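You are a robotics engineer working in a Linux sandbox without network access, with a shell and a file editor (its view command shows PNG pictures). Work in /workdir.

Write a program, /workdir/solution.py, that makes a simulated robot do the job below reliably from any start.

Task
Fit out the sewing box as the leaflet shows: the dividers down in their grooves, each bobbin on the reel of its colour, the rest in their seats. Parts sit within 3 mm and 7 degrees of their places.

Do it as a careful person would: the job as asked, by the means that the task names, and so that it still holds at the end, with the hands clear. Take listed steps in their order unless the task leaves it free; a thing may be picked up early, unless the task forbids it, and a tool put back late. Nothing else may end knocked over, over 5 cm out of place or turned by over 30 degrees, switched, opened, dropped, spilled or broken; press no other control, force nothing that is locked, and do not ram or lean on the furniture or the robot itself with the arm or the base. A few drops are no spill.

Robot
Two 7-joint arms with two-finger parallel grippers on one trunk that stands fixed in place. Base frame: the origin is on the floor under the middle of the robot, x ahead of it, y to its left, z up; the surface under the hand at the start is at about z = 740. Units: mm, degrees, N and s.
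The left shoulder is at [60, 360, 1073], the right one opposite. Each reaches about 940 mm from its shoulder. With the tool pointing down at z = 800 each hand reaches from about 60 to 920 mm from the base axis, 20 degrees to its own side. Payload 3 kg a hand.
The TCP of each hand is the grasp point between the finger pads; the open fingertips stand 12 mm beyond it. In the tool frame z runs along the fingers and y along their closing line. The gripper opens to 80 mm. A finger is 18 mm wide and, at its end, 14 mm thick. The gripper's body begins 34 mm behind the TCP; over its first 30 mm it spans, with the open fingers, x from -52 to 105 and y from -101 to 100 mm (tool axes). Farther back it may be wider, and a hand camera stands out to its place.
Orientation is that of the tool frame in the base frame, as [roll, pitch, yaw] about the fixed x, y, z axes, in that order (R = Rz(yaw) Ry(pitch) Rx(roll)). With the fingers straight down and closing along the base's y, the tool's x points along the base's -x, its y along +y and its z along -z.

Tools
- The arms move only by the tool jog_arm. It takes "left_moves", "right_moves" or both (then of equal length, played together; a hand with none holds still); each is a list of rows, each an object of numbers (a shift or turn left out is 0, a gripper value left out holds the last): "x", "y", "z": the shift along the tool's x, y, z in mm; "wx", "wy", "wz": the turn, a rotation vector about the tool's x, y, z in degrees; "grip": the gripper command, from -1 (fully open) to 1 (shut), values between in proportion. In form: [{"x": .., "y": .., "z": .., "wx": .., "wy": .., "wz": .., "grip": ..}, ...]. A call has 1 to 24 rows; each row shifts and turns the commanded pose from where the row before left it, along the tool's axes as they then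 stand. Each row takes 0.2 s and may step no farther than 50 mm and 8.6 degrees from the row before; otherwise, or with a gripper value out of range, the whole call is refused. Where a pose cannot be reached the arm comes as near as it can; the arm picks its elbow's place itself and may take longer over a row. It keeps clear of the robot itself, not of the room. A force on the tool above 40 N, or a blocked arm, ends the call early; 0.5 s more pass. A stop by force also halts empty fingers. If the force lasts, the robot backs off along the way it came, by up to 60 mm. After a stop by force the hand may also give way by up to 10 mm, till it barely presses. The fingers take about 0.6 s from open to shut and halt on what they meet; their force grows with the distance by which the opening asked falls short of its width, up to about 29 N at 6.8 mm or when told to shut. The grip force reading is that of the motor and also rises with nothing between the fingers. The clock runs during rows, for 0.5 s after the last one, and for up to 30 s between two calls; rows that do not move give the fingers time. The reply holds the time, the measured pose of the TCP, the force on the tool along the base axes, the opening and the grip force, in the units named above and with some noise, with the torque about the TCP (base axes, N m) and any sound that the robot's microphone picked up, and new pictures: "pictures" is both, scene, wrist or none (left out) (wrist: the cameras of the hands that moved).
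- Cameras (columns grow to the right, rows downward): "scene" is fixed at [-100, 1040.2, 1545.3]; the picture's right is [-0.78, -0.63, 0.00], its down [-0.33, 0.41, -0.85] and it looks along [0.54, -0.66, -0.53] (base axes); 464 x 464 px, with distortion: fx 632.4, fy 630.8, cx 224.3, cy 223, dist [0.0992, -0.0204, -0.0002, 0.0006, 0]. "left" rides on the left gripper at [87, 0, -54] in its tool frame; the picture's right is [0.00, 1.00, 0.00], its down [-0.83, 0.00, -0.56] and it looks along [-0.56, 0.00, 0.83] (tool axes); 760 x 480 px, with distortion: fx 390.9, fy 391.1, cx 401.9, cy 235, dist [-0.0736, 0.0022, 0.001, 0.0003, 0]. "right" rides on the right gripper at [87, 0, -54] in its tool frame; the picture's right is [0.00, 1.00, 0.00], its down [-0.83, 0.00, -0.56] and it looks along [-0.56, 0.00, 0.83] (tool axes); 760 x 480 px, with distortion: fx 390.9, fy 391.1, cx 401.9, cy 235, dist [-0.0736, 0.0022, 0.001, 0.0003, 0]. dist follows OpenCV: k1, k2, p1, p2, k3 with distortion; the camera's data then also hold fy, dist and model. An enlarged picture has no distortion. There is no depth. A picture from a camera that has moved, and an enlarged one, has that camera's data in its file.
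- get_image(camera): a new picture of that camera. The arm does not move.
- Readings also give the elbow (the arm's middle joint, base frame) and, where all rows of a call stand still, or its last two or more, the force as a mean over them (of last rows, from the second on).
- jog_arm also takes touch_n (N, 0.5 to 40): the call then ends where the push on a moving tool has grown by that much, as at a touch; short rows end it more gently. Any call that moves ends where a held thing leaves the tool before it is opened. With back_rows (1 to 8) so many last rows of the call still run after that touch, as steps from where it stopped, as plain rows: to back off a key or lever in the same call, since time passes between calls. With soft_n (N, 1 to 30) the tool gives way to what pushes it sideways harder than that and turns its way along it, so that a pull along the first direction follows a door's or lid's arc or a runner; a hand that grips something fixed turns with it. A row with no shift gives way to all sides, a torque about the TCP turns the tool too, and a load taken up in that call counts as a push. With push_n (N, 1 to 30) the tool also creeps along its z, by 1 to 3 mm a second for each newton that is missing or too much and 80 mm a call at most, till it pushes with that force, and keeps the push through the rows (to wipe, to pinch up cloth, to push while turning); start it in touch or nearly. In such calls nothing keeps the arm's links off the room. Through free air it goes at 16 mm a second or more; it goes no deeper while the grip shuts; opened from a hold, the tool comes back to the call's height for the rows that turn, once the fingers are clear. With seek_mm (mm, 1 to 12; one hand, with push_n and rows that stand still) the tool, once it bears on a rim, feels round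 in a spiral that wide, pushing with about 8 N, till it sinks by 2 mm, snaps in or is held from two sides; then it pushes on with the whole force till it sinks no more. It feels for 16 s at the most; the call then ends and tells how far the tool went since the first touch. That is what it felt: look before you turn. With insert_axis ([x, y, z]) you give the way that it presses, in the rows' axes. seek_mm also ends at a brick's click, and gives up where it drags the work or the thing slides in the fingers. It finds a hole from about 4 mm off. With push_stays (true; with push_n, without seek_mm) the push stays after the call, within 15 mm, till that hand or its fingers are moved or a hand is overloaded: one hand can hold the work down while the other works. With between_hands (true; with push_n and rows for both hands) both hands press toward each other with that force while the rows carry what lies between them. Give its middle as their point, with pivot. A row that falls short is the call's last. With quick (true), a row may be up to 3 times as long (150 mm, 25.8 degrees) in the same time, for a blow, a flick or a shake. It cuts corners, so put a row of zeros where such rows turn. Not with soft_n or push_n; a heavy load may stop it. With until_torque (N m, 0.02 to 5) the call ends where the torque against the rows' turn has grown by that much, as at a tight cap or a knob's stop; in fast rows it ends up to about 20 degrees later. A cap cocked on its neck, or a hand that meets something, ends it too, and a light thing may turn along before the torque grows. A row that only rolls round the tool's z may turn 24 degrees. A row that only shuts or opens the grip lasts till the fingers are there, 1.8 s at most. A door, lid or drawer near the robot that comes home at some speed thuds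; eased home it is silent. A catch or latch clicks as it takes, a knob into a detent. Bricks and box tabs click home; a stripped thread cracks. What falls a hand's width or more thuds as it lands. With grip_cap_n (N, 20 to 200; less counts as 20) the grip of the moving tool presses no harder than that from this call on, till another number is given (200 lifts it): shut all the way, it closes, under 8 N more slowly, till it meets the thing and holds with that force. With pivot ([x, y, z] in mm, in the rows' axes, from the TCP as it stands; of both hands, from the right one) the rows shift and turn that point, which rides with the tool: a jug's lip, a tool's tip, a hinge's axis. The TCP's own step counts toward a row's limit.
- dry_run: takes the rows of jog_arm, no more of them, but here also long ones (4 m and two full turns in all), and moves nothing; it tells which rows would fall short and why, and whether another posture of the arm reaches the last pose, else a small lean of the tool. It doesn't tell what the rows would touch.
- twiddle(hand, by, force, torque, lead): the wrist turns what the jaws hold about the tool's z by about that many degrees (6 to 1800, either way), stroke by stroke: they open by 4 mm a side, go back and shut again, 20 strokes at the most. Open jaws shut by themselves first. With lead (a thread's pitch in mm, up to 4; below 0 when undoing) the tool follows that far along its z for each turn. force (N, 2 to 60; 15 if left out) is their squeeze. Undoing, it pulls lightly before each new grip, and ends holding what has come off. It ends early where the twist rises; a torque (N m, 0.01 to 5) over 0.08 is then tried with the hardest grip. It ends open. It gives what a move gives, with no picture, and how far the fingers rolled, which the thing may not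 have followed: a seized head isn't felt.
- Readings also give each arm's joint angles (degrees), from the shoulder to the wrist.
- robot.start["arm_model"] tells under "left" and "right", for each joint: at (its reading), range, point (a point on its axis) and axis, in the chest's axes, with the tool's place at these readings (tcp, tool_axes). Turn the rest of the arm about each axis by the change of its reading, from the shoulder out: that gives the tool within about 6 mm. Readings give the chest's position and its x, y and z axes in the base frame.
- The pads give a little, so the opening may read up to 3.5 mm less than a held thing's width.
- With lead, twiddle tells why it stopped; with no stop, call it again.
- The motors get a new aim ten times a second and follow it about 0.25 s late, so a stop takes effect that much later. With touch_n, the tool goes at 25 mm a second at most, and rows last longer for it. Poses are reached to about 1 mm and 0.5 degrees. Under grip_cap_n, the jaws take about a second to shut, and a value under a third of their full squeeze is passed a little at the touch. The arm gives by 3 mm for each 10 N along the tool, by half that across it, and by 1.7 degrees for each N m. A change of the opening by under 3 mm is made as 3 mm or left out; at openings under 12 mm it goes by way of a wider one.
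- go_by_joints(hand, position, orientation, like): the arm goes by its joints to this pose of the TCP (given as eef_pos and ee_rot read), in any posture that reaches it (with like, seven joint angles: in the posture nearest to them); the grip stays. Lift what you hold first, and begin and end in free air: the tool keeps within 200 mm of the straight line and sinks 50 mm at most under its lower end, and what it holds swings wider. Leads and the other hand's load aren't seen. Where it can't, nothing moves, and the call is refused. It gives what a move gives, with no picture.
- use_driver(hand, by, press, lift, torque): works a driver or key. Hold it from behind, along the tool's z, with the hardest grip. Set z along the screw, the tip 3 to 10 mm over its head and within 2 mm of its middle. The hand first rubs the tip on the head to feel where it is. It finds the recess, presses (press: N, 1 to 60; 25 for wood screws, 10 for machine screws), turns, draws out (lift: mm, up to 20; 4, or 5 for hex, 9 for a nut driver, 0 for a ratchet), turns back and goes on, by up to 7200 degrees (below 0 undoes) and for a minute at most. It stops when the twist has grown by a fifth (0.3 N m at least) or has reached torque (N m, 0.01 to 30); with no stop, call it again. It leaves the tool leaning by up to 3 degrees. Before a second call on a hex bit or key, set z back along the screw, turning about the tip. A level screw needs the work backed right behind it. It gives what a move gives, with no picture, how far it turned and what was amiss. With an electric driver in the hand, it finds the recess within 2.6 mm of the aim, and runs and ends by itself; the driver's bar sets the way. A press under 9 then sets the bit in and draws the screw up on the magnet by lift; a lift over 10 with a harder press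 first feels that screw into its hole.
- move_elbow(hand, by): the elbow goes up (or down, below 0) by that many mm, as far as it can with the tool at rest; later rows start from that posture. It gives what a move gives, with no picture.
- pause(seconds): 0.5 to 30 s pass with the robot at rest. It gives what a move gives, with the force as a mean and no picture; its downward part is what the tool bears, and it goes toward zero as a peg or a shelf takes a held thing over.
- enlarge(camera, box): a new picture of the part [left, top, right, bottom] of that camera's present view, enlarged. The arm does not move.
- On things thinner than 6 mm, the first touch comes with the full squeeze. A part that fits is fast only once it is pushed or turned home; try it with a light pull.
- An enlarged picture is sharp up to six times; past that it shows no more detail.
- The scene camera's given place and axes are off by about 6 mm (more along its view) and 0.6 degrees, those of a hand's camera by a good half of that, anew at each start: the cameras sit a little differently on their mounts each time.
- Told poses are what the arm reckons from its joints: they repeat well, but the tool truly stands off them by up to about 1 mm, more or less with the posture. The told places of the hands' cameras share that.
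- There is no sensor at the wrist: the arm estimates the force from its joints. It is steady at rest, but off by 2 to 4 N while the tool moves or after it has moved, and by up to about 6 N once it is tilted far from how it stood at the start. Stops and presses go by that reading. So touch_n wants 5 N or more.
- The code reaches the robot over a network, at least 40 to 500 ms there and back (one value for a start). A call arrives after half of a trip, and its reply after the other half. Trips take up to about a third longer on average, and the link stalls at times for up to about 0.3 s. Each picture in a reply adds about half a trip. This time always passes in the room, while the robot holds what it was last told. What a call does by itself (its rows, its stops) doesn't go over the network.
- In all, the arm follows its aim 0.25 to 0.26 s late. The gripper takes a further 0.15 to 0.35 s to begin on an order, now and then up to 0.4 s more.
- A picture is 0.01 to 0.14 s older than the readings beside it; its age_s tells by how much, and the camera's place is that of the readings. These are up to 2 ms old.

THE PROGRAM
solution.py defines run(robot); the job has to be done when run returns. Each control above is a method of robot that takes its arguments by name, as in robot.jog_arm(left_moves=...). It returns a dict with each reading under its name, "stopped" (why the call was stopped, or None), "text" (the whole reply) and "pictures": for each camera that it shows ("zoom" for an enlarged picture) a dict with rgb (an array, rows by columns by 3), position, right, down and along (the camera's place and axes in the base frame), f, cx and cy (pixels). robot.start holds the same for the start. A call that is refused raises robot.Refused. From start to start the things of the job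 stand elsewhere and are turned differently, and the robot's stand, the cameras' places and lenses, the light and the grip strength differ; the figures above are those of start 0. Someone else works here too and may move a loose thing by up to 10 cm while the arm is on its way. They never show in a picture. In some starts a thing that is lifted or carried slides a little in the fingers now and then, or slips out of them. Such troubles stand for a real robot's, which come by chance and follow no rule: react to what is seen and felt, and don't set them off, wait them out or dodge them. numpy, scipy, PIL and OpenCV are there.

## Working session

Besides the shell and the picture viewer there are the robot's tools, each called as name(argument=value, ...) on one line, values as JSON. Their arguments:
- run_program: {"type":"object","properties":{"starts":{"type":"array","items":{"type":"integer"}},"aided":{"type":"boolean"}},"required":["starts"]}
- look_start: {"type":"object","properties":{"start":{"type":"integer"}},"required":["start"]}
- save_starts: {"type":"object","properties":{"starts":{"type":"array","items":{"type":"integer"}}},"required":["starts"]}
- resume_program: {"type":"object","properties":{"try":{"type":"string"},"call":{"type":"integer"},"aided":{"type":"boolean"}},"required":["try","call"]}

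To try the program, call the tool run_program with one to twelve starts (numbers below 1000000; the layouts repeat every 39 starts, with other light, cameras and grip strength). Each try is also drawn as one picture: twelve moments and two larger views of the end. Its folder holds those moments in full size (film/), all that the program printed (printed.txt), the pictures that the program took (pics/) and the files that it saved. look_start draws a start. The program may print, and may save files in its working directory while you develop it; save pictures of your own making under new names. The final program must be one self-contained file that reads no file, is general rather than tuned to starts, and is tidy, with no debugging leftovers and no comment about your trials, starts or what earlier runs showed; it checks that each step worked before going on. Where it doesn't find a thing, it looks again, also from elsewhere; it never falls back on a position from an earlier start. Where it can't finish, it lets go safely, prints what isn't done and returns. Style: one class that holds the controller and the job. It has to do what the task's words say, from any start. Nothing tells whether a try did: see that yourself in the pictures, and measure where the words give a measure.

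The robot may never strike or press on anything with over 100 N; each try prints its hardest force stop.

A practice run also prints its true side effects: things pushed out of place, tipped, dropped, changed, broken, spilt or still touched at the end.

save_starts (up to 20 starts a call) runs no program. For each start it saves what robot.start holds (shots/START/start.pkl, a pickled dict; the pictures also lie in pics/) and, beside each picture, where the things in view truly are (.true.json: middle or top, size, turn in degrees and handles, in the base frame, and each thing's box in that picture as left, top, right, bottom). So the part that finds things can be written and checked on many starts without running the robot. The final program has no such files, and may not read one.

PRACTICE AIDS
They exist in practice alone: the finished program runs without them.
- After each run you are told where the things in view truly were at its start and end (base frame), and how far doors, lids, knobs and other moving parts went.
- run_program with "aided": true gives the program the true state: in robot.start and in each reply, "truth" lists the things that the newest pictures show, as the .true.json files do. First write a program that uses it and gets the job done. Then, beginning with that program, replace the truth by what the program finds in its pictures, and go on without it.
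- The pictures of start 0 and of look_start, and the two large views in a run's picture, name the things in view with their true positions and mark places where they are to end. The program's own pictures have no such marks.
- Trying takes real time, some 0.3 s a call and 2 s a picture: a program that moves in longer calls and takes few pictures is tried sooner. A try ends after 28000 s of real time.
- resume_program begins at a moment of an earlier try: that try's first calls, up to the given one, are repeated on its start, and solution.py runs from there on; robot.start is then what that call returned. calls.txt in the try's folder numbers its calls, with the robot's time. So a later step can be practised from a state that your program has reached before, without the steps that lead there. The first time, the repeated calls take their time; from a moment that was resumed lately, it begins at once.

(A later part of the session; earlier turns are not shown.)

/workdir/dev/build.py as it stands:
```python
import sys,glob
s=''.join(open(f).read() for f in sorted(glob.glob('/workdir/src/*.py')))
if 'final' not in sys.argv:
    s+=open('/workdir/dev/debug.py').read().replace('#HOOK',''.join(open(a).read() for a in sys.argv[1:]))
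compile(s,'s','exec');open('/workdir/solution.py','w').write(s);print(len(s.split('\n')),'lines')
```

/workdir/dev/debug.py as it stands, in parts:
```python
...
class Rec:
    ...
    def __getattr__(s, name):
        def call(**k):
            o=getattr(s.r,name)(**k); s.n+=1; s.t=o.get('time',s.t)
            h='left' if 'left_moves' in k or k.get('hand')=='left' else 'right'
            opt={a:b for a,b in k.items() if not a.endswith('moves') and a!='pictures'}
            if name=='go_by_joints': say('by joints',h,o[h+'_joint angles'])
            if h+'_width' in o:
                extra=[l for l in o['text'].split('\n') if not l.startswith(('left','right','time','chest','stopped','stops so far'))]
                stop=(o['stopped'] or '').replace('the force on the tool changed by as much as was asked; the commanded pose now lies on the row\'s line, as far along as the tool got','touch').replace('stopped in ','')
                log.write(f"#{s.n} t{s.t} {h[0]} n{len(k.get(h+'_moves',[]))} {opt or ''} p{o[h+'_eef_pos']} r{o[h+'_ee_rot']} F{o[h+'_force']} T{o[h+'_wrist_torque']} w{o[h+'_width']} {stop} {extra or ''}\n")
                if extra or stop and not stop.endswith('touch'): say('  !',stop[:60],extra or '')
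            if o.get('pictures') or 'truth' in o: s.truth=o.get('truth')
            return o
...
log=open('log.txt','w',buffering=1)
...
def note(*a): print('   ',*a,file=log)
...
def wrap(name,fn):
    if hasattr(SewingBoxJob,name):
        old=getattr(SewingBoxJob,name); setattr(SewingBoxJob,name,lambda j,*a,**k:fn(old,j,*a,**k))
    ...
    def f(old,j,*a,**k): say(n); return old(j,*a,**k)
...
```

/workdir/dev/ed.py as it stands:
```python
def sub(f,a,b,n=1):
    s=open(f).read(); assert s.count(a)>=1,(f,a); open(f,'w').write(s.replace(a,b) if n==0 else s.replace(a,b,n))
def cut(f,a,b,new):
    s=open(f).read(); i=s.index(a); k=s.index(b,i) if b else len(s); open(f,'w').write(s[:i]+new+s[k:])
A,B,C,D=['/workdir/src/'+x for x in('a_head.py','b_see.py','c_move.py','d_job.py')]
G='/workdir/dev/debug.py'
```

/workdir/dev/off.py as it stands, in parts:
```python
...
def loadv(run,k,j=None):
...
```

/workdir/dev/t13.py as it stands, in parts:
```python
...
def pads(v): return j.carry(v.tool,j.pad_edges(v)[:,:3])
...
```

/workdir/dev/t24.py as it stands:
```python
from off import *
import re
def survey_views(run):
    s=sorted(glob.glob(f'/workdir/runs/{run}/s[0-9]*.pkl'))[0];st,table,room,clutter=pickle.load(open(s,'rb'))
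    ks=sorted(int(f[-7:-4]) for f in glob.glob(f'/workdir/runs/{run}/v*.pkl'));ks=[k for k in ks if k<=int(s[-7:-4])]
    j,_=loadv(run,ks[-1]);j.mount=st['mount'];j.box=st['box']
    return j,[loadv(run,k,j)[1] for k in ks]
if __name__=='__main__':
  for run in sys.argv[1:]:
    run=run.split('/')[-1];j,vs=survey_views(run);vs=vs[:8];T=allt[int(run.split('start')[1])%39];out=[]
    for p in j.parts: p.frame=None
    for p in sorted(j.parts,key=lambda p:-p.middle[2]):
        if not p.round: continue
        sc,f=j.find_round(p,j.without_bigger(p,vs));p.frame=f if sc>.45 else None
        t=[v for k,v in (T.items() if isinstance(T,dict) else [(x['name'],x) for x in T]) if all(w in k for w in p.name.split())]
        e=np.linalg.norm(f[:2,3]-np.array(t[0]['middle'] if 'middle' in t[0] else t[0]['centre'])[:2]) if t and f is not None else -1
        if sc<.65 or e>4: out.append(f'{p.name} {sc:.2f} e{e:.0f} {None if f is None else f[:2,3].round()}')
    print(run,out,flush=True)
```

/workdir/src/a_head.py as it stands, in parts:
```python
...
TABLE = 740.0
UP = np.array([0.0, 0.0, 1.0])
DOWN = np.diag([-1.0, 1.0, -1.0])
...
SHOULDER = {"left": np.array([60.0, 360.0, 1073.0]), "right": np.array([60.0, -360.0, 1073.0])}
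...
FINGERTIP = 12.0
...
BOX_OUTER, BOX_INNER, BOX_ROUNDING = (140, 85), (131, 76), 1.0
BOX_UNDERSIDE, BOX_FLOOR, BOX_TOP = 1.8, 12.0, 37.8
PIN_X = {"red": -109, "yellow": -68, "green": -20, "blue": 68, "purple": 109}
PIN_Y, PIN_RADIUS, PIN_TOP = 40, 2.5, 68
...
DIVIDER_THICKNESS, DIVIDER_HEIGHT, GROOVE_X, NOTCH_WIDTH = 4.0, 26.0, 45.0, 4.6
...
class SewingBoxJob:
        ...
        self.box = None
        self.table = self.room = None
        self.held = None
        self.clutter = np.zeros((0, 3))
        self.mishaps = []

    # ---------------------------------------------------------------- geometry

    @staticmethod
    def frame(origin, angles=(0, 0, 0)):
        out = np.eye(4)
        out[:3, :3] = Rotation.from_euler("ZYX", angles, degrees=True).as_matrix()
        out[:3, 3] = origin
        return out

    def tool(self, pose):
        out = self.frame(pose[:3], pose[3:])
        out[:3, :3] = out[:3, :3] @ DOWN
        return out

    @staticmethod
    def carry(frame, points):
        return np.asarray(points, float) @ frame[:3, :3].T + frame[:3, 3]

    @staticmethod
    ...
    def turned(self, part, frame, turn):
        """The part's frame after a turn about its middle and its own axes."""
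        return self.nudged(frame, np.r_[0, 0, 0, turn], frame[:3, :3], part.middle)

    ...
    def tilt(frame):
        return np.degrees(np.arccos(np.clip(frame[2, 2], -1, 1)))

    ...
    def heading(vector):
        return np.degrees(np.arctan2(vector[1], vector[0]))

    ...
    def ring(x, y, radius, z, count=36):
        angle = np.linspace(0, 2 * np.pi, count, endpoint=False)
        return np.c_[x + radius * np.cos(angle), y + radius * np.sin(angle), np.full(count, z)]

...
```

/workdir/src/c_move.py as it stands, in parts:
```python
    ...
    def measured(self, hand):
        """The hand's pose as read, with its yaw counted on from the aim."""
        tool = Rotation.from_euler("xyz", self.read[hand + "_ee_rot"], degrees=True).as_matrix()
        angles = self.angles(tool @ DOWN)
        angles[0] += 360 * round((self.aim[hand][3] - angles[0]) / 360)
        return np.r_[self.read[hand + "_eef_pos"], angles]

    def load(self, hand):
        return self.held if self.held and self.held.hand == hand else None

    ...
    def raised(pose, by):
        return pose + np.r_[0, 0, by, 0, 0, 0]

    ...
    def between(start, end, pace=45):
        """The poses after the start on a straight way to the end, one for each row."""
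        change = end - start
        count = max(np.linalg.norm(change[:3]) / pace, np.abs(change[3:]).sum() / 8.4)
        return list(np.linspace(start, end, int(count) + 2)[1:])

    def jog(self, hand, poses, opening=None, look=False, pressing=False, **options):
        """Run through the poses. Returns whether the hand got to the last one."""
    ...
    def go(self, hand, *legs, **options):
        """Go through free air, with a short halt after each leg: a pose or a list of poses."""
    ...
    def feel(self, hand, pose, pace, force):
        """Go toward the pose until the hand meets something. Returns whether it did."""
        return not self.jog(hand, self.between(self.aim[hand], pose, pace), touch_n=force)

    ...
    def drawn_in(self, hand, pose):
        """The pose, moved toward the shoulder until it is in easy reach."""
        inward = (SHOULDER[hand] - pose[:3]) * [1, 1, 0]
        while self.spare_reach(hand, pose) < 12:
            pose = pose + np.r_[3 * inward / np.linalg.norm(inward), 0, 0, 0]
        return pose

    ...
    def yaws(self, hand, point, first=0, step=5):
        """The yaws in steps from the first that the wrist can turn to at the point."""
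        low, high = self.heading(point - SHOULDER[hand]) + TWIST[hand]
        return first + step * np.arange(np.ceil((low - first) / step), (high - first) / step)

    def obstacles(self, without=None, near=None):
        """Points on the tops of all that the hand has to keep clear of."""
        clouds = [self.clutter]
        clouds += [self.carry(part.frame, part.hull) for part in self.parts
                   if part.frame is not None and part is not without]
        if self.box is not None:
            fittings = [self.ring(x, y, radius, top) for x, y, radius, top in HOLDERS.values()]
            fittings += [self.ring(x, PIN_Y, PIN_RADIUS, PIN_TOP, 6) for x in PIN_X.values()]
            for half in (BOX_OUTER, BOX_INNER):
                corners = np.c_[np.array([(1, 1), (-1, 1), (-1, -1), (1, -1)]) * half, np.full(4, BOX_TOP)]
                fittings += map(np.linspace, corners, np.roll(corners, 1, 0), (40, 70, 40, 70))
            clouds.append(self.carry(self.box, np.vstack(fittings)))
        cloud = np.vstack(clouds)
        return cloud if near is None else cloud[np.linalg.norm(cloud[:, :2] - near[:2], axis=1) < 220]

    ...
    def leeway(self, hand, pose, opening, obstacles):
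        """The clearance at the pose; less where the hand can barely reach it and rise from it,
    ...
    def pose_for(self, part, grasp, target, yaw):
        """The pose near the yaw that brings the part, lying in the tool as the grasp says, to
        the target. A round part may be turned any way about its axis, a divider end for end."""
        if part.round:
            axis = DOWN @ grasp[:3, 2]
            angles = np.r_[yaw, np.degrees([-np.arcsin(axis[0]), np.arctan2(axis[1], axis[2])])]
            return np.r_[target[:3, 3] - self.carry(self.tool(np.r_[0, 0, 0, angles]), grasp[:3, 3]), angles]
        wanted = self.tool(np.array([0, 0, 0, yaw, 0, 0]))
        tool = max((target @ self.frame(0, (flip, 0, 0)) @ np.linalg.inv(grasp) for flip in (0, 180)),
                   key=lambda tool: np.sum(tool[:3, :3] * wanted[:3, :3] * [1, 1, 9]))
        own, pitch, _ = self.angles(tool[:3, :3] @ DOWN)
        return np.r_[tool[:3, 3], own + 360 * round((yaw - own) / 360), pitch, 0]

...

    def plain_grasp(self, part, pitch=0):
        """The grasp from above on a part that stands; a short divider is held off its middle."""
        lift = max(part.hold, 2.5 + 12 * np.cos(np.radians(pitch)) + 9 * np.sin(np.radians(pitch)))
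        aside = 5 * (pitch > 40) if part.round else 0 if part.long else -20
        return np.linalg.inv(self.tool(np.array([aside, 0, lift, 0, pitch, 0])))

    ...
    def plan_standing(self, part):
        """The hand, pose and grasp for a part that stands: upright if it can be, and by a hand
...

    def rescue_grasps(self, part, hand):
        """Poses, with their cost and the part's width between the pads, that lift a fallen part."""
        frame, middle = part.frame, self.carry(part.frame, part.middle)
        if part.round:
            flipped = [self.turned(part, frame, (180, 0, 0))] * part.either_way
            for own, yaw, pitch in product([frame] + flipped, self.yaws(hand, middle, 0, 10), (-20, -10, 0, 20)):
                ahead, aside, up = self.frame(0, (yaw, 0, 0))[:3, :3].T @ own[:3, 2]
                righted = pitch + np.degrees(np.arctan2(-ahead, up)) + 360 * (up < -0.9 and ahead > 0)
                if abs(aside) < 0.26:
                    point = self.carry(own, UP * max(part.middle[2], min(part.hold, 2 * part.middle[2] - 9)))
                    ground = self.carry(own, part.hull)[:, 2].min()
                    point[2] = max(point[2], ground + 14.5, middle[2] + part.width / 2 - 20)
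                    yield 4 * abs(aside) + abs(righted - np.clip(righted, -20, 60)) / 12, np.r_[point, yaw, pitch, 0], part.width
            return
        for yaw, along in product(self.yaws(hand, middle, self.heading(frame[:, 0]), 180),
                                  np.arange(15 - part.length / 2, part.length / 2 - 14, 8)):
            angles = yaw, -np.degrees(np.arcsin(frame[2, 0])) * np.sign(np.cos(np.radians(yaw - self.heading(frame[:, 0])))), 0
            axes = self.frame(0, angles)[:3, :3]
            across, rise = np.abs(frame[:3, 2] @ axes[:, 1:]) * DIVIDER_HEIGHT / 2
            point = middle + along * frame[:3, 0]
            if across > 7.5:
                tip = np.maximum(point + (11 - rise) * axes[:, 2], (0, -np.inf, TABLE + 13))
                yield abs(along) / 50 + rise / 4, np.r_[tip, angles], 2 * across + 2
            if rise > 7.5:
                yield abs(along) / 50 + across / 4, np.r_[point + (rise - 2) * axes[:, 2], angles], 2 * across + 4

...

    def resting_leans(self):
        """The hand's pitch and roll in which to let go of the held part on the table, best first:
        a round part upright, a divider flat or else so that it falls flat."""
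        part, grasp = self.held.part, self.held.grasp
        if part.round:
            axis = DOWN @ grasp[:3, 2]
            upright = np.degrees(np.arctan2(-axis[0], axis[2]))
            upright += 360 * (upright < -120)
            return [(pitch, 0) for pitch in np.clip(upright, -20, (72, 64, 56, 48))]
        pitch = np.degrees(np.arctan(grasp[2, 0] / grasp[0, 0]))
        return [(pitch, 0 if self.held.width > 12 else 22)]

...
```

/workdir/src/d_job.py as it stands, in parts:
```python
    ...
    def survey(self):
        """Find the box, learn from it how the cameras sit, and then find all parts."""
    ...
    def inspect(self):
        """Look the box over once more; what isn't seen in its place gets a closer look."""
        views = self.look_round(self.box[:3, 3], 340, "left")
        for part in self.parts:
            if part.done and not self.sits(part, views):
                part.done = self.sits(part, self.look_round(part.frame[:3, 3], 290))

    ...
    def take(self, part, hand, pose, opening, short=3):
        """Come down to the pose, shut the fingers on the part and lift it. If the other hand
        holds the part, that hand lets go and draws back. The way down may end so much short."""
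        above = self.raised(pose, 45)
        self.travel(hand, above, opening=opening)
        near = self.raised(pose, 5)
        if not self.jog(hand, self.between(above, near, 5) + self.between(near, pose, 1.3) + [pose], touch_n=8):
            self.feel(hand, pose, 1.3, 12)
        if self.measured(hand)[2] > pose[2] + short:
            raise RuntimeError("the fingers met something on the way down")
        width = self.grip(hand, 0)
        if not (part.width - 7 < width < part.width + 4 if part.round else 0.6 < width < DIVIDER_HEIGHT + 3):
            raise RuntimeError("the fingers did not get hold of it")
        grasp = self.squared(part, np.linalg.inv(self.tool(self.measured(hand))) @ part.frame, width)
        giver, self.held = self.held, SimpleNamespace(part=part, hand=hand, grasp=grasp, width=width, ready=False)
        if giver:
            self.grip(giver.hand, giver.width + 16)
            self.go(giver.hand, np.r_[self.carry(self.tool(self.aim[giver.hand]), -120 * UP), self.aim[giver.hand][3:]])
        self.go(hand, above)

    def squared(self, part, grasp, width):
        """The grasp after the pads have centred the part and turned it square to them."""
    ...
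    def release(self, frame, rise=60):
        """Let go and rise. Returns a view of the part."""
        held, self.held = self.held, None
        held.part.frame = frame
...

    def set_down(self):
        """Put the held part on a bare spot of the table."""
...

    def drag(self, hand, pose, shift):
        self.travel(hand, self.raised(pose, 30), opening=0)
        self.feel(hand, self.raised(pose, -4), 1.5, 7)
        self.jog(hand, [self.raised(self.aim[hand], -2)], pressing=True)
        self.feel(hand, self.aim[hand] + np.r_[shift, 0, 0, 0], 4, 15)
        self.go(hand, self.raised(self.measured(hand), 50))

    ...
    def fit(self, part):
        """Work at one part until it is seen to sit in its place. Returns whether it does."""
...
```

View /workdir/pics/a.png

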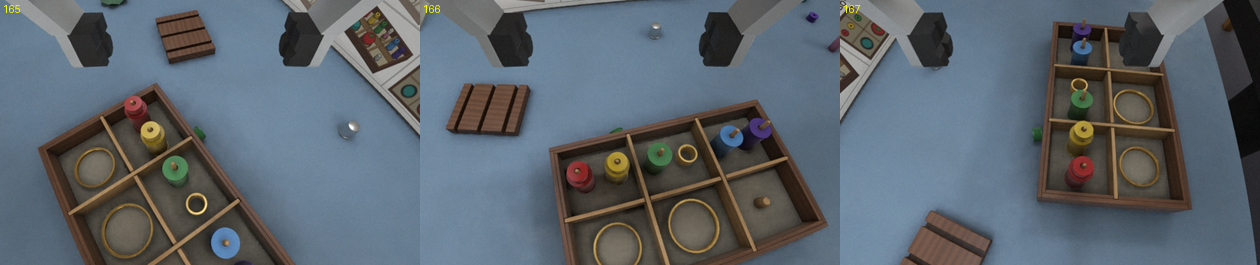

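```bash
cd /workdir; PYTHONPATH=dev python3 - <<'EOF'
from ed import *
cut(C,'''    def rescue_grasps(''','''    def resting_leans(''','''    def round_rescues(self, part, hand):
        """Poses that lift a fallen round part, by its sides or its ends, each with its cost and
        the width between the pads. Those cost least from which it can be stood up at once."""
        hull, height = self.carry(part.frame, part.hull), 2 * part.middle[2]
        frames = [part.frame] + [self.turned(part, part.frame, (180, 0, 0))] * part.either_way
        for frame, yaw in product(frames, self.yaws(hand, part.frame[:3, 3], 0, 10)):
            level = self.frame(0, (yaw, 0, 0))[:3, :3]
            ahead, aside, up = frame[:3, 2] @ level
            endwise, width = abs(aside) > 0.93, max(np.ptp(hull @ level[:, 1]), part.width * (abs(aside) < 0.35))
            if abs(aside) > 0.35 and not endwise or width > 68:
                continue
            anchor = self.carry(frame, UP * max(height / 2, min(part.hold, height - 9) * (not endwise)))
            axis = self.carry(frame, np.arange(1, height)[:, None] * UP)
            for pitch, forward, back in product(range(-40, 41, 10), (0, 6, -6), (0, 8)):
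                axes = self.frame(0, (yaw, pitch, 0))[:3, :3]
                point = anchor + axes @ (forward, 0, back)
                point[2] = max(point[2], hull[:, 2].min() + self.headroom(pitch), hull[:, 2].max() - 26)
                if np.sum(np.all(np.abs(((axis - point) @ axes)[:, ::2] + (0, 2)) < 8, axis=1)) > 3:
                    righted = pitch + np.degrees(np.arctan2(-ahead, up)) + 360 * (up < -0.9 and ahead > 0)
                    cost = 7 if endwise else 4 * abs(aside) + abs(righted - np.clip(righted, -20, 55)) / 14
                    yield cost + abs(pitch) / 30 + (abs(forward) + back) / 7, np.r_[point, yaw, pitch, 0], width

    def divider_rescues(self, part, hand):
        """Poses that lift a fallen divider, by its faces or its edges, with cost and width."""
        frame, middle = part.frame, self.carry(part.frame, part.middle)
        for yaw, along in product(self.yaws(hand, middle, self.heading(frame[:, 0]), 180),
                                  np.arange(15 - part.length / 2, part.length / 2 - 14, 8)):
            angles = yaw, -np.degrees(np.arcsin(frame[2, 0])) * np.sign(np.cos(np.radians(yaw - self.heading(frame[:, 0])))), 0
            axes = self.frame(0, angles)[:3, :3]
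            across, rise = np.abs(frame[:3, 2] @ axes[:, 1:]) * DIVIDER_HEIGHT / 2
            point = middle + along * frame[:3, 0]
            if across > 7.5:
                tip = np.maximum(point + (11 - rise) * axes[:, 2], (0, -np.inf, TABLE + 13))
                yield abs(along) / 50 + rise / 4, np.r_[tip, angles], 2 * across + 2
            if rise > 7.5:
                yield abs(along) / 50 + across / 4, np.r_[point + (rise - 2) * axes[:, 2], angles], 2 * across + 4

    def plan_rescue(self, part):
        """The hand, pose and opening of the best hold on a fallen part, or None."""
        obstacles = self.obstacles(part, near=part.frame[:3, 3] if part.round else None)
        rescues = self.round_rescues if part.round else self.divider_rescues
        options = [(cost + (12 - slack) / 3, hand, pose, width, slack) for hand in SHOULDER
                   for cost, pose, width in rescues(part, hand) for slack in (12, 5)]
        best = (-np.inf, None)
        for cost, hand, pose, width, slack in sorted(options, key=lambda option: option[0]):
            gap = 5
            for by, more in ((1.5, slack), (20, slack), (1.5, -2)):
                if gap > 0 and gap - cost > best[0]:
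                    gap = min(gap, self.leeway(hand, self.raised(pose, by), width + more, obstacles))
            if gap > 0 and gap - cost > best[0]:
                best = (gap - cost, (hand, pose, width + slack))
        return best[1]

    def plan_drag(self, part):
        """The hand, pose and shift with which shut fingertips slide a part into the open."""
        obstacles = self.obstacles(part, near=part.frame[:3, 3] if part.round else None)
        points = self.carry(part.frame, part.hull)
        nearest = KDTree(obstacles[obstacles[:, 2] > points[:, 2].min() + 3, :2])

        def room(shift):
            gaps = [nearest.query((points + share * shift)[:, :2])[0] for share in np.linspace(0.1, 1, 10)]
            return np.mean(np.minimum(np.min(gaps, axis=1), 30)) - 50 * np.mean(np.less(gaps, 3))

        shift = max(np.vstack([self.ring(0, 0, distance, 0, 24) for distance in (15, 45)]), key=room)
        top = self.carry(part.frame, part.middle)
        top[2] = FINGERTIP + points[np.linalg.norm((points - top)[:, :2], axis=1) < 16, 2].max()
        options = []
        for hand, offset in product(SHOULDER, np.vstack([self.ring(0, 0, 4, 0, 8), self.ring(0, 0, 9, 0, 8)])):
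            for yaw in self.yaws(hand, top, 0, 15):
                poses = [np.r_[top + offset + share * shift, yaw, 0, 0] for share in (0, 0.5, 1)]
                gap = min(self.leeway(hand, pose, 0, obstacles) for pose in poses)
                options.append((min(gap, 3) - np.linalg.norm(offset) / 5 - abs(yaw) / 400, hand, poses[0], shift))
        merit, *plan = max(options, key=lambda option: option[0])
        if merit < -4:
            raise RuntimeError("no hand can get at it")
        return plan

''')
sub(C,'''    def plain_grasp(self, part, pitch=0):
        """The grasp from above on a part that stands; a short divider is held off its middle."""
        lift = max(part.hold, 2.5 + 12 * np.cos(np.radians(pitch)) + 9 * np.sin(np.radians(pitch)))
''','''    @staticmethod
    def headroom(pitch):
        """How high over the ground the TCP has to stay for the fingertips to keep off it."""
        return 2.5 + FINGERTIP * np.cos(np.radians(pitch)) + 9 * abs(np.sin(np.radians(pitch)))

    def plain_grasp(self, part, pitch=0):
        """The grasp from above on a part that stands; a short divider is held off its middle."""
        lift = max(part.hold, self.headroom(pitch))
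''')
sub(C,'''        """Points on the tops of all that the hand has to keep clear of."""''','''        """Points on all that the hand has to keep clear of."""''')
sub(C,'''            fittings += [self.ring(x, PIN_Y, PIN_RADIUS, PIN_TOP, 6) for x in PIN_X.values()]
            for half in (BOX_OUTER, BOX_INNER):
                corners = np.c_[np.array([(1, 1), (-1, 1), (-1, -1), (1, -1)]) * half, np.full(4, BOX_TOP)]
''','''            fittings += [self.ring(x, PIN_Y, PIN_RADIUS, PIN_TOP - z, 6) for x in PIN_X.values() for z in range(0, 50, 12)]
            for half, z in product((BOX_OUTER, BOX_INNER), (BOX_TOP, 26, 14)):
                corners = np.c_[np.array([(1, 1), (-1, 1), (-1, -1), (1, -1)]) * half, np.full(4, z)]
''')
sub(D,'''        if part.round:
            axis = grasp[:3, 2]
            square = axis * [1, 0, 1]
        else:
            axis = grasp[:3, 1 if width < 12 else 2]
            square = axis * [0, 1, 0]
''','''        axis = grasp[:3, 2 if part.round or width > 12 else 1]
        square = axis * ((1, 0, 1) if part.round and abs(axis[1]) < 0.7 else (0, 1, 0))
''')
cut(D,'''        if not (part.width - 7 < width''','''        giver, self.held''','''        grasp = self.squared(part, np.linalg.inv(self.tool(self.measured(hand))) @ part.frame, width)
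        if width < 0.6 or abs(width + 1 - np.ptp(self.carry(grasp, part.hull)[:, 1])) > 6:
            raise RuntimeError("the fingers did not get hold of it")
''')
sub(D,'''        self.feel(hand, self.raised(pose, -4), 1.5, 7)
        self.jog(hand, [self.raised(self.aim[hand], -2)]''','''        self.feel(hand, self.raised(pose, -4), 1.5, 7)
        if self.aim[hand][2] > pose[2] + 5:
            raise RuntimeError("the fingers met something on the way down")
        self.jog(hand, [self.raised(self.aim[hand], -2)]''')
sub(C,'''            axis = DOWN @ grasp[:3, 2]
            upright = np.degrees(np.arctan2(-axis[0], axis[2]))
''','''            axis = DOWN @ grasp[:3, 2]
            upright = np.degrees(np.arctan2(-axis[0], axis[2])) * (abs(axis[1]) < 0.7)
''')
EOF
cat > dev/t27.py <<'EOF'
from t24 import *
import collections
from scipy.spatial import KDTree
rng=np.random.default_rng(int(sys.argv[1]));C=collections.Counter();t0=time.time()
runs=[r.split('/')[-1] for r in glob.glob('/workdir/runs/028*')];J={}
for n in range(int(sys.argv[2])):
    run=runs[rng.integers(len(runs))]
    if run not in J:
        j,_=loadv(run,2);st,j.table,j.room,j.clutter=pickle.load(open(sorted(glob.glob(f'/workdir/runs/{run}/s[0-9]*.pkl'))[0],'rb'));J[run]=j,st
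    j,st=J[run];j.box=st['box'];j.mount=st['mount'];k=rng.integers(3,17);p=j.parts[k]
    for i,q in enumerate(j.parts): q.done=i<k;q.frame=j.box@q.seat if q.done else st['parts'][q.name][0]
    inside=rng.random()<.6;ob=j.obstacles(p);ob=np.vstack([ob]+[j.carry(q.frame,q.points[::3]) for q in j.parts if q.done]);T=KDTree(ob[:,:2][ob[:,2]>740+(13 if inside else 1)])
    from scipy.spatial import Delaunay
    for _ in range(3000):
        ang=(rng.uniform(0,360),rng.choice([0,90,90,180] if 'tube' not in p.name else [90]),0);f=j.frame(0,ang);f[2,3]=740+12*inside-j.carry(f,p.hull)[:,2].min()
        xy=rng.uniform(-1,1,2)*((125,70) if inside else (175,120))
        if not inside and (abs(xy)<(145,90)).all(): continue
        f[:2,3]+=j.carry(j.box,np.r_[xy,0])[:2]-j.carry(f,p.middle)[:2];P=j.carry(f,p.points[::3])[:,:2];d=T.query(P)[0].min()
        if 1.2<d<(4 if rng.random()<.9 else 99): break
    else: continue
    p.frame=f;t=time.time()
    r='stand' if j.tilt(f)<6 and j.plan_standing(p) else 'rescue' if (pl:=j.plan_rescue(p)) else None
    if not r:
        try: h,pose,sh=j.plan_drag(p);r='drag' if j.leeway(h,pose,0,j.obstacles(p))>0 else 'drag?'
        except RuntimeError: r='none'
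    C[p.name.split()[-1],'in' if inside else 'out',r]+=1
    if r not in('stand','rescue'): print(p.name,xy.round(),round((ang[0]-j.heading(j.box[:,0]))%360),ang[1],r,round(time.time()-t,1))
for k in sorted(C): print(k,C[k])
print(time.time()-t0)
EOF
cd dev; python3 t27.py 0 80
```

```text
green reel [106. -49.] 61 90 drag 2.4
purple bobbin [22. 64.] 109 90 drag 6.5
thimble [-62.   9.] 23 90 drag? 2.2
green bobbin [-88.  19.] 81 90 drag 5.1
thimble [-70.  59.] 5 90 drag? 2.1
tape measure [118. -28.] 7 90 drag 3.0
thimble [98. 17.] 56 180 none 5.6
needle tube [113. -42.] 86 90 drag 3.6
green bobbin [104.  13.] 263 90 drag? 4.0
blue bobbin [ 1. 62.] 343 90 drag 3.5
needle tube [ 88. -14.] 3 90 drag? 4.5
green bobbin [21. 15.] 61 90 drag 6.1
purple bobbin [-15. -43.] 16 180 drag 8.1
yellow bobbin [108.  15.] 126 180 drag 6.8
red bobbin [-1. 21.] 232 90 drag 5.7
blue bobbin [-5. 20.] 36 0 drag 5.4
red bobbin [117. -15.] 317 90 drag 4.9
green reel [84. 45.] 292 90 drag 5.9
thimble [-17.  36.] 286 90 none 3.3
blue reel [85. 25.] 201 90 drag 2.9
thimble [-74.  65.] 156 0 none 1.9
yellow bobbin [ 2. 64.] 320 0 drag 9.1
thimble [ 31. -65.] 12 180 none 7.4
('bobbin', 'in', 'drag') 10
('bobbin', 'in', 'drag?') 1
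('bobbin', 'in', 'rescue') 5
('bobbin', 'in', 'stand') 3
('bobbin', 'out', 'rescue') 10
('bobbin', 'out', 'stand') 3
('measure', 'in', 'drag') 1
('measure', 'in', 'rescue') 1
('measure', 'out', 'rescue') 3
('pincushion', 'out', 'rescue') 1
('reel', 'in', 'drag') 3
('reel', 'in', 'rescue') 8
('reel', 'in', 'stand') 4
('reel', 'out', 'rescue') 9
('reel', 'out', 'stand') 4
('thimble', 'in', 'drag?') 2
('thimble', 'in', 'none') 4
('thimble', 'in', 'rescue') 1
('tube', 'in', 'drag') 1
('tube', 'in', 'drag?') 1
('tube', 'out', 'rescue') 2
175.85525965690613
```

```bash
cd /workdir; cat > dev/h_drop.py <<'EOF'
# practice hook: let go of chosen parts in mid-carry
import random
DROPS={}; STORY=[]
def w_travel(old,j,hand,goal,**k):
    h=j.load(hand)
    if h and h.part.name in DROPS and sys._getframe(2).f_code.co_name=='look' and np.linalg.norm((goal-j.aim[hand])[:2])>60 and h.ready:
        share=DROPS.pop(h.part.name);a=j.aim[hand].copy();a[2]=max(TABLE+PIN_TOP+h.part.hold+(15 if h.part.round else 22),a[2]);b=goal.copy();b[2]=a[2]
        j.go(hand,a);way=[j.drawn_in(hand,p) for p in j.between(a,a+(b-a)*share,35)]
        n=max(len(way)-3,0)
        if n: j.jog(hand,way[:n])
        note('DROP',h.part.name,round(share,2));j.jog(hand,way[n:],opening=min(h.width+12,80))
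        h.part.frame=j.frame(np.r_[j.aim[hand][:2],TABLE-50]);j.held=None
        raise RuntimeError('dropped')
    return old(j,hand,goal,**k)
wrap('travel',w_travel)
_print=print
def print(*a,**k):
    if 'file' in k: return _print(*a,**k)
    s=' '.join(map(str,a)).split(': ')[-1]
    if s!='dropped': STORY.append(s[:26])
def say(*a): note(*a); STORY.append(' '.join(map(str,a))[:30].replace('  ! ','!'))
def w_again2(old,j,p,a):
    try: return old(j,p,a)
    finally:
        if p.frame is not None:
            m=j.carry(np.linalg.inv(j.box),j.carry(p.frame,p.middle));STORY.append('@%d,%d,%d/%d'%(*m,j.tilt(p.frame)))
wrap('find_again',w_again2)
def w_run(old,j):
    rng=random.Random(str(j.read['left_eef_pos'])+SEED)
    for p in j.parts:
        if any(w in p.name for w in WHICH): DROPS[p.name]=rng.uniform(LOW,1)
    j.survey()
    for p in j.parts:
        if not any(w in p.name for w in ONLY) or p.name.endswith('bobbin') and not j.parts[j.parts.index(p)-5].done: continue
        STORY.clear();n=R.n;p.done=j.fit(p)
        if p.done: p.frame=j.box@p.seat
        elif j.held:
            try: j.set_down()
            except j.troubles: j.release(None)
        if STORY or not p.done: _print(f'#{n}',p.name,'ok' if p.done else 'FAIL',R.n-n,' '.join(STORY)[:230])
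    STORY.clear();j.inspect();_print('missing',[p.name for p in j.parts if not p.done and any(w in p.name for w in ONLY)])
wrap('run',w_run)
EOF
cat > dev/c1.py <<'EOF'
SEED='a';LOW=0.3;WHICH=['reel','bobbin','thimble','tube','cushion','tape'];ONLY=WHICH+['divider']
EOF
python3 dev/build.py dev/h_drop.py dev/c1.py
```

```text
1597 lines
```

run_program(starts=[20], aided=true)

```text
start 20: the program ran to its end; ended at 2602 s after 893 calls; force stops 0; side effects: none; picture: runs/030_start20/film.png
truly, at the start (base frame, mm): sewing box middle [500.0, 166.0, 774.0], turned -178.0 degrees; long divider middle [637.0, 412.0, 759.0], turned -4.0 degrees; short divider middle [634.0, 376.0, 759.0], turned -4.0 degrees; short divider middle [632.0, 340.0, 759.0], turned -4.0 degrees; red cotton reel middle [409.0, -65.0, 760.0], turned 99.0 degrees; red bobbin middle [623.0, -181.0, 746.0], turned 8.0 degrees; yellow cotton reel middle [542.0, -144.0, 760.0], turned -138.0 degrees; yellow bobbin middle [774.0, -280.0, 746.0], turned -127.0 degrees; green cotton reel middle [738.0, -366.0, 760.0], turned 124.0 degrees; green bobbin middle [599.0, -2.0, 746.0], turned 50.0 degrees; blue cotton reel middle [373.0, -291.0, 760.0], turned 94.0 degrees; blue bobbin middle [709.0, -240.0, 746.0], turned -105.0 degrees; purple cotton reel middle [716.0, -77.0, 760.0], turned -13.0 degrees; purple bobbin middle [751.0, 69.0, 746.0], turned 52.0 degrees; needle tube middle [664.0, -214.0, 772.0], turned 177.0 degrees; round tape measure middle [640.0, -99.0, 750.0], turned -119.0 degrees
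truly, at the end (base frame, mm): sewing box middle [500.0, 166.0, 774.0], turned -178.0 degrees; long divider middle [500.0, 166.0, 765.0], turned 2.0 degrees; short divider middle [455.0, 165.0, 765.0], turned -88.0 degrees; short divider middle [545.0, 168.0, 765.0], turned -88.0 degrees; red cotton reel middle [610.0, 130.0, 772.0], turned 141.0 degrees; red bobbin middle [610.0, 129.0, 798.0], turned 89.0 degrees; yellow cotton reel middle [569.0, 129.0, 772.0], turned -136.0 degrees; yellow bobbin middle [569.0, 129.0, 798.0], turned -92.0 degrees; green cotton reel middle [522.0, 127.0, 772.0], turned 158.0 degrees; green bobbin middle [522.0, 126.0, 798.0], turned -136.0 degrees; blue cotton reel middle [434.0, 124.0, 772.0], turned 106.0 degrees; blue bobbin middle [434.0, 123.0, 798.0], turned -15.0 degrees; purple cotton reel middle [392.0, 122.0, 772.0], turned -124.0 degrees; purple bobbin middle [416.0, 21.0, 750.0], turned -113.0 degrees; needle tube middle [480.0, 125.0, 784.0], turned 82.0 degrees; round tape measure middle [586.0, 208.0, 762.0], turned -19.0 degrees
#18 long divider ok 46 it is not where it was @-144,-240,18/0
#102 red reel ok 23 @61,195,19/0
#125 yellow reel ok 44 @-52,162,13/84 set_down by joints left [3.5, -32.8, -2 @-32,148,19/0
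#169 green reel ok 29 @-87,319,19/0
#198 blue reel ok 159 by joints right [-23.1, -36.2, it fell short @142,452,19/0 it fell short @143,451,19/0 it fell short @142,452,19/0 it fell short @143,452,19/0 it fell short @142,452,19/0 it fell short @142,452,19/0 it fell short @142,452,19/0 it 
#357 purple reel ok 46 @-3,176,12/87 set_down it fell short set_down by joints right [-22.9, -36.3, @-15,148,19/0
#403 red bobbin ok 28 @-106,221,5/0
#431 yellow bobbin ok 27 @-179,283,5/0
#458 green bobbin ok 51 by joints right [-22.7, -36.5, it is not where it was @-181,64,5/0 @-156,44,10/61 set_down !row 11 (left hand): the ar ! ['hardest press of base,  ! ['hardest press of base,  ! ['hardest press of base,  ! ['hardest press of base, 
#509 blue bobbin ok 59 ! ['hardest press of base,  ! ['hardest press of base,  by joints left [3.5, -32.6, -2 ! ['hardest press of base,  ! ['hardest press of base,  ! ['hardest press of base,  ! ['hardest press of base,  ! ['hardest press of base,  ! [
#568 purple bobbin FAIL 178 ! ['hardest press of base,  ! ['hardest press of base,  ! ['hardest press of base,  ! ['hardest press of base,  ! ['hardest press of base,  ! ['hardest press of base,  ! ['hardest press of base,  ! ['hardest press of base,  ! ['ha
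#746 thimble ok 51 ! ['hardest press of base,  ! ['hardest press of base,  ! ['hardest press of base,  ! ['hardest press of base,  ! ['hardest press of base,  ! ['hardest press of base,  ! ['hardest press of base,  ! ['hardest press of base,  ! ['ha
#797 needle tube ok 40 ! ['hardest press of base,  ! ['hardest press of base,  ! ['hardest press of base,  ! ['hardest press of base,  ! ['hardest press of base,  ! ['hardest press of base,  ! ['hardest press of base,  ! ['hardest press of base,  ! ['ha
#837 pincushion ok 26 ! ['hardest press of base,  ! ['hardest press of base,  ! ['hardest press of base,  ! ['hardest press of base,  ! ['hardest press of base,  ! ['hardest press of base,  ! ['hardest press of base,  ! ['hardest press of base,  ! ['ha
#863 tape measure ok 25 ! ['hardest press of base,  ! ['hardest press of base,  ! ['hardest press of base,  ! ['hardest press of base,  ! ['hardest press of base,  ! ['hardest press of base,  ! ['hardest press of base,  ! ['hardest press of base,  ! ['ha
missing ['purple bobbin']
```

```bash
cd /workdir; L=runs/030_start20/log.txt; grep -n -m1 -B14 -A6 "arm" $L | cut -c1-330 | sed 's/ F\[[^]]*\] T\[[^]]*\]//' ; echo; sed -n '/===== long/,/#42 /p' $L | grep -v "align find_fallen" | cut -c1-150 | sed 's/ F\[[^]]*\] T\[[^]]*\]//'| head -24
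```

```text
732-#482 t1530.6 l n4  p[611.0, 117.1, 907.5] r[-179.7, -0.1, 178.8] w37.4  
733-#483 t1534.0 l n12  p[441.1, 192.0, 974.4] r[-179.8, -9.2, 156.4] w80.0  
734-      align check_box [ 0.19 -0.27  0.    0.    0.   -0.03] 0.71
735-#484 t1537.8 l n15  p[564.3, 66.0, 993.6] r[179.9, -9.1, -134.1] w80.0  
736-#485 t1541.6 l n15  p[547.2, 143.6, 993.4] r[-179.7, -9.2, 156.1] w80.0  
737-#486 t1545.3 l n15  p[613.8, 185.8, 993.9] r[179.9, -9.3, 86.2] w80.0  
738-    found green bobbin [658. 127. 750.] tilt 61 true [658.0, 125.0, 746.0] 0
739-      take green bobbin left [ 665.9   129.41  755.77 -160.    -20.      0.  ] 35.0
740-#487 t1553.1 l n18  p[665.8, 129.9, 800.6] r[180.0, 19.8, 20.1] w35.5  
741-#488 t1556.6 l n14 {'touch_n': 8} p[665.3, 129.5, 755.6] r[180.0, 19.8, 20.1] w35.5  
742-#489 t1557.8 l n1  p[665.3, 129.5, 755.7] r[180.0, 19.8, 20.1] w19.2  
743-#490 t1559.0 l n3  p[665.6, 129.8, 800.8] r[180.0, 19.8, 20.1] w19.2  
744-    set_down
745-#491 t1563.5 l n17  p[738.9, 140.3, 780.0] r[179.9, -39.8, 0.0] w19.2  
746:#492 t1567.1 l n22 {'touch_n': 7} p[742.9, 131.7, 785.6] r[179.4, -40.7, 0.3] w19.2 row 11 (left hand): the arm was blocked (forearm on something outside); the commanded pose is now the measured one ['the left forearm leant on something, up to 46 N', 'hardest press of base, trunk or ar
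747-      ! row 11 (left hand): the arm was blocked (forearm on somethin ['the left forearm leant on something, up to 46 N', 'hardest press of base, trunk or arm so far: 45 N']
748-#493 t1568.1 l n1  p[742.9, 131.6, 785.6] r[179.4, -40.7, 0.3] w26.2  ['hardest press of base, trunk or arm so far: 45 N']
749-      !  ['hardest press of base, trunk or arm so far: 45 N']
750-#494 t1569.3 l n3  p[742.9, 131.5, 845.9] r[179.4, -40.7, 0.3] w26.2  ['hardest press of base, trunk or arm so far: 45 N']
751-      !  ['hardest press of base, trunk or arm so far: 45 N']
752-#495 t1575.5 l n24  p[453.4, 188.7, 969.4] r[-179.7, -10.3, 149.6] w79.5  ['hardest press of base, trunk or arm so far: 45 N']

===== long divider 18
#19 t85.7 l n21  p[400.0, 520.2, 1049.6] r[179.9, 0.1, 179.9] w80.0  
#20 t89.1 r n12  p[370.4, -517.7, 889.7] r[180.0, 0.0, 179.9] w60.0  
      align pinpoint [ 0.18 -4.73  0.    0.    0.   -2.61] 0.13
      align pinpoint [ 1.16 -1.69  0.    0.    0.    0.08] 0.16
      align pinpoint [-0.03 -8.21  0.    0.    0.    2.06] 0.22
      align pinpoint [-1.19  0.2   0.    0.    0.   -1.27] 0.09
      align pinpoint [-2.44 -3.44  0.    0.    0.    1.57] 0.14
      align pinpoint [-5.16 -1.74  0.    0.    0.   -3.01] 0.13
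      align pinpoint [-4.7  -1.66  0.    0.    0.    0.07] 0.47
      align pinpoint [-0.4  -4.16  0.    0.    0.   -2.4 ] 0.29
      align pinpoint [-0.22 -1.69  0.    0.    0.    4.05] 0.48
#21 t92.3 r n12  p[400.0, -419.7, 1049.8] r[180.0, 0.0, 180.0] w60.0  
#22 t96.2 l n16  p[439.9, 191.2, 974.2] r[-179.9, -9.1, 156.4] w80.0  
      align check_box [-0.18 -0.07  0.    0.    0.   -0.06] 0.85
#23 t100.1 l n16  p[399.5, 520.2, 1049.8] r[-179.8, 0.1, -179.9] w80.0  
#24 t105.0 r n19  p[448.1, -452.9, 995.5] r[-179.8, -9.9, 87.9] w80.0  
#25 t108.7 r n15  p[385.1, -491.6, 995.0] r[-179.9, -10.2, 157.7] w80.0  
#26 t112.4 r n15  p[400.7, -564.5, 995.0] r[180.0, -9.9, -132.4] w80.0  
#27 t123.1 r n13  p[399.9, -420.3, 1050.1] r[179.9, 0.0, -180.0] w80.0  
#28 t127.1 l n17  p[394.1, 169.0, 1063.9] r[-179.9, -14.0, -179.9] w80.0  
#29 t130.9 l n15  p[433.4, 469.4, 1063.4] r[-179.9, -14.0, -179.9] w80.0  
#30 t134.0 l n12  p[628.9, 469.8, 1045.3] r[-179.8, -4.0, -179.7] w80.0  
#31 t137.7 l n15  p[629.0, 168.8, 1044.9] r[-180.0, -4.1, -180.0] w80.0  
```

```bash
cd /workdir; PYTHONPATH=dev python3 - <<'EOF'
from ed import *
sub(G,"'stops so far'))","'stops so far','hardest press'))")
EOF
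cat > dev/lg.sh <<'EOF'
#!/bin/bash
# lg.sh RUN from to : compact log
sed -n "/^#$2 /,/^#$3 /p" /workdir/runs/$1/log.txt | grep -v "align \(find_fallen\|sits\|check_box\|check_held\)\|! *\['hardest" | sed "s/ F\[[^]]*\] T\[[^]]*\]//; s/\['hardest.*//; s/ t[0-9.]* / /; s/  */ /g" | cut -c1-130
EOF
chmod +x dev/lg.sh; dev/lg.sh 030_start20 204 228; echo ....; dev/lg.sh 030_start20 576 612
```

```text
#204 l n4 p[376.1, -278.7, 837.2] r[179.9, 0.0, 121.0] w47.0 
#205 l n21 p[437.6, 192.0, 973.8] r[179.9, -9.1, 156.3] w80.0 
#206 l n16 p[398.9, 519.8, 1049.4] r[-179.9, -0.3, 180.0] w80.0 
#207 r n15 p[338.7, -234.6, 995.2] r[180.0, -10.1, 122.5] w79.8 
#208 r n15 p[308.8, -302.9, 994.7] r[179.7, -9.8, -167.4] w79.8 
#209 r n15 p[363.1, -354.2, 995.0] r[179.9, -10.0, -97.5] w79.8 
 found blue reel [ 373. -291. 760.] tilt 0 true [373.0, -291.0, 760.0] 0
#210 r n18 p[400.1, -420.4, 1049.4] r[-180.0, 0.2, -179.9] w79.8 
#211 l n24 p[376.4, -223.6, 854.6] r[179.9, 0.0, 97.8] w41.0 
#212 l n6 p[372.5, -279.0, 840.7] r[180.0, 0.0, 91.3] w41.0 
#213 l n1 p[372.5, -278.9, 840.7] r[180.0, 0.1, 91.3] w47.0 
#214 l n4 p[372.6, -278.7, 845.7] r[180.0, 0.0, 91.3] w47.0 
#215 l n21 p[440.0, 190.9, 973.3] r[-179.7, -9.3, 155.9] w80.0 
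#216 l n16 p[399.7, 519.8, 1049.5] r[179.8, 0.1, 179.9] w80.0 
#217 r n15 p[338.7, -235.9, 995.1] r[-179.9, -10.0, 122.2] w79.8 
#218 r n15 p[309.3, -304.3, 995.7] r[180.0, -10.1, -167.6] w79.8 
#219 r n15 p[363.0, -355.1, 994.7] r[-179.9, -10.2, -97.5] w79.8 
 found blue reel [ 372. -291. 760.] tilt 0 true [373.0, -291.0, 760.0] 0
#220 r n18 p[399.7, -420.2, 1050.3] r[179.8, 0.3, -179.8] w79.8 
#221 l n24 p[375.5, -223.2, 854.9] r[-180.0, 0.2, 152.5] w41.0 
#222 l n6 p[374.0, -278.3, 840.1] r[179.9, -0.1, 150.7] w41.0 
#223 l n1 p[372.7, -278.3, 840.5] r[-180.0, 0.0, 150.6] w47.0 
#224 l n4 p[372.8, -278.2, 840.4] r[-180.0, 0.0, 150.6] w47.0 
#225 l n21 p[440.8, 190.6, 974.3] r[180.0, -9.1, 156.0] w80.0 
#226 l n16 p[401.2, 520.3, 1049.4] r[-179.9, -0.2, 179.8] w80.0 
#227 r n15 p[338.6, -235.3, 995.5] r[179.7, -10.2, 122.4] w79.8 
#228 r n15 p[309.2, -303.9, 995.4] r[179.9, -10.3, -167.7] w79.8 
....
#576 l n3 p[598.4, 91.1, 838.1] r[179.9, -0.1, 154.4] w31.0 
#577 l n1 p[598.5, 91.2, 837.8] r[179.9, -0.2, 154.4] w37.1 
#578 l n4 p[598.4, 91.5, 907.6] r[179.9, -0.2, 154.5] w37.1 
#579 l n12 p[439.6, 191.1, 973.9] r[-180.0, -9.0, 156.2] w80.0 
#580 l n15 p[549.0, 43.3, 993.4] r[179.8, -9.2, -136.5] w80.0 
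#581 l n15 p[536.5, 121.0, 993.8] r[-180.0, -9.1, 153.7] w80.0 
#582 l n15 p[604.5, 160.9, 994.0] r[-180.0, -9.1, 83.4] w80.0 
 found purple bobbin [684. 44. 746.] tilt 0 true [681.0, 46.0, 750.0] 90
#583 l n16 p[684.0, 44.1, 814.6] r[179.9, 0.1, 150.0] w35.2 
 align pinpoint [-0.26 0.16 0. 0. 0. 0. ] 0.48
 take purple bobbin left [682.75 45.2 754.5 -30. -0. 0. ] 35.0
#584 l n2 p[682.6, 45.1, 798.7] r[179.9, 0.1, 150.0] w35.2 
#585 l n14 {'touch_n': 8} p[682.7, 45.1, 755.5] r[179.9, 0.1, 150.0] w35.2 
#586 l n1 p[682.7, 45.1, 755.6] r[179.9, 0.1, 150.0] w21.1 
#587 l n2 p[682.7, 45.8, 799.8] r[-179.9, -0.1, 150.1] w21.1 
#588 l n15 p[392.6, 121.8, 838.2] r[-179.9, -0.1, 146.7] w21.1 
 true [ 1.96 0.14 -4.55] 90
 SLID purple bobbin [ 2. 0.1 -4.5] 90
 fit False [-0.7 0.17 -0.34 -0.02 -0.04 -0. ]
 hold unsure purple bobbin
 set_down
#589 l n11 p[419.3, 20.1, 781.1] r[-179.9, 0.1, 134.9] w21.1 
#590 l n23 {'touch_n': 7} p[419.5, 19.9, 755.6] r[-179.9, 0.0, 134.9] w21.1 row 20 (left hand): touch 
 ! row 20 (left hand): touch 
#591 l n1 p[419.5, 19.9, 755.6] r[-179.9, 0.0, 134.9] w28.2 
#592 l n3 p[419.1, 20.8, 815.7] r[-179.9, 0.1, 134.9] w28.2 
#593 l n2 p[419.3, 20.3, 814.7] r[-179.9, 0.0, 140.0] w35.0 
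 align pinpoint [-0.36 0.54 0. 0. 0. 0. ] 0.33
 take purple bobbin left [419.64 19.04 754.5 -40. -0. 0. ] 35.0
#594 l n2 p[420.0, 19.4, 800.1] r[-179.9, 0.0, 140.0] w35.0 
#595 l n14 {'touch_n': 8} p[420.3, 19.2, 755.1] r[-179.9, 0.0, 140.0] w35.0 
#596 l n1 p[420.3, 19.2, 755.1] r[-179.9, 0.1, 140.0] w21.4 
#597 l n2 p[419.2, 19.5, 799.2] r[-179.9, 0.0, 140.0] w21.4 
#598 l n10 p[392.0, 121.7, 837.3] r[179.9, 0.0, 146.8] w21.4 
 true [ 3.35 0.27 -4.95] 90
 SLID purple bobbin [ 3.4 0.3 -4.9] 90
 fit False [-0.68 -0.06 -0.17 -0.04 -0.03 0. ]
 hold unsure purple bobbin
 set_down
#599 l n11 p[419.8, 19.9, 780.2] r[179.9, 0.1, 150.1] w21.4 
#600 l n23 {'touch_n': 7} p[419.6, 20.2, 754.5] r[179.9, 0.1, 150.1] w21.4 row 21 (left hand): touch 
 ! row 21 (left hand): touch 
#601 l n1 p[419.6, 20.2, 754.5] r[179.9, 0.1, 150.1] w28.5 
#602 l n3 p[419.6, 20.3, 814.7] r[179.9, 0.1, 150.1] w28.5 
#603 l n8 p[420.3, 20.2, 814.7] r[179.8, 0.2, 140.0] w35.4 
 align pinpoint [0.17 0.65 0. 0. 0. 0. ] 0.47
#604 l n2 p[411.4, 14.4, 815.0] r[179.8, 0.2, 140.0] w35.4 
 align pinpoint [0.24 0.53 0. 0. 0. 0. ] 0.52
 take purple bobbin left [412.15 14.43 754.5 -40. -0. 0. ] 35.0
#605 l n2 p[411.8, 14.0, 799.9] r[179.8, 0.2, 140.0] w35.4 
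#606 l n14 {'touch_n': 8} p[412.2, 14.0, 755.1] r[-179.7, 0.0, 140.0] w35.4 
#607 l n1 p[412.1, 14.0, 755.1] r[-179.7, 0.0, 140.0] w20.8 
#608 l n2 p[412.2, 14.9, 800.0] r[-179.7, 0.0, 140.1] w20.8 
#609 l n10 p[392.5, 122.1, 837.9] r[-179.9, -0.3, 142.0] w20.8 
 true [-2.12 0.07 -4.36] 91
 SLID purple bobbin [-2.1 0.1 -4.4] 91
 fit False [ 0.09 -0.28 -0.02 -0. -0. 0. ]
 hold unsure purple bobbin
 set_down
#610 l n11 p[420.3, 20.6, 779.5] r[179.9, 0.1, 135.1] w20.8 
#611 l n22 {'touch_n': 7} p[420.5, 20.3, 754.7] r[179.9, 0.0, 135.1] w20.8 row 19 (left hand): touch 
 ! row 19 (left hand): touch 
#612 l n1 p[420.6, 20.2, 754.7] r[179.9, 0.1, 135.1] w27.8 
```

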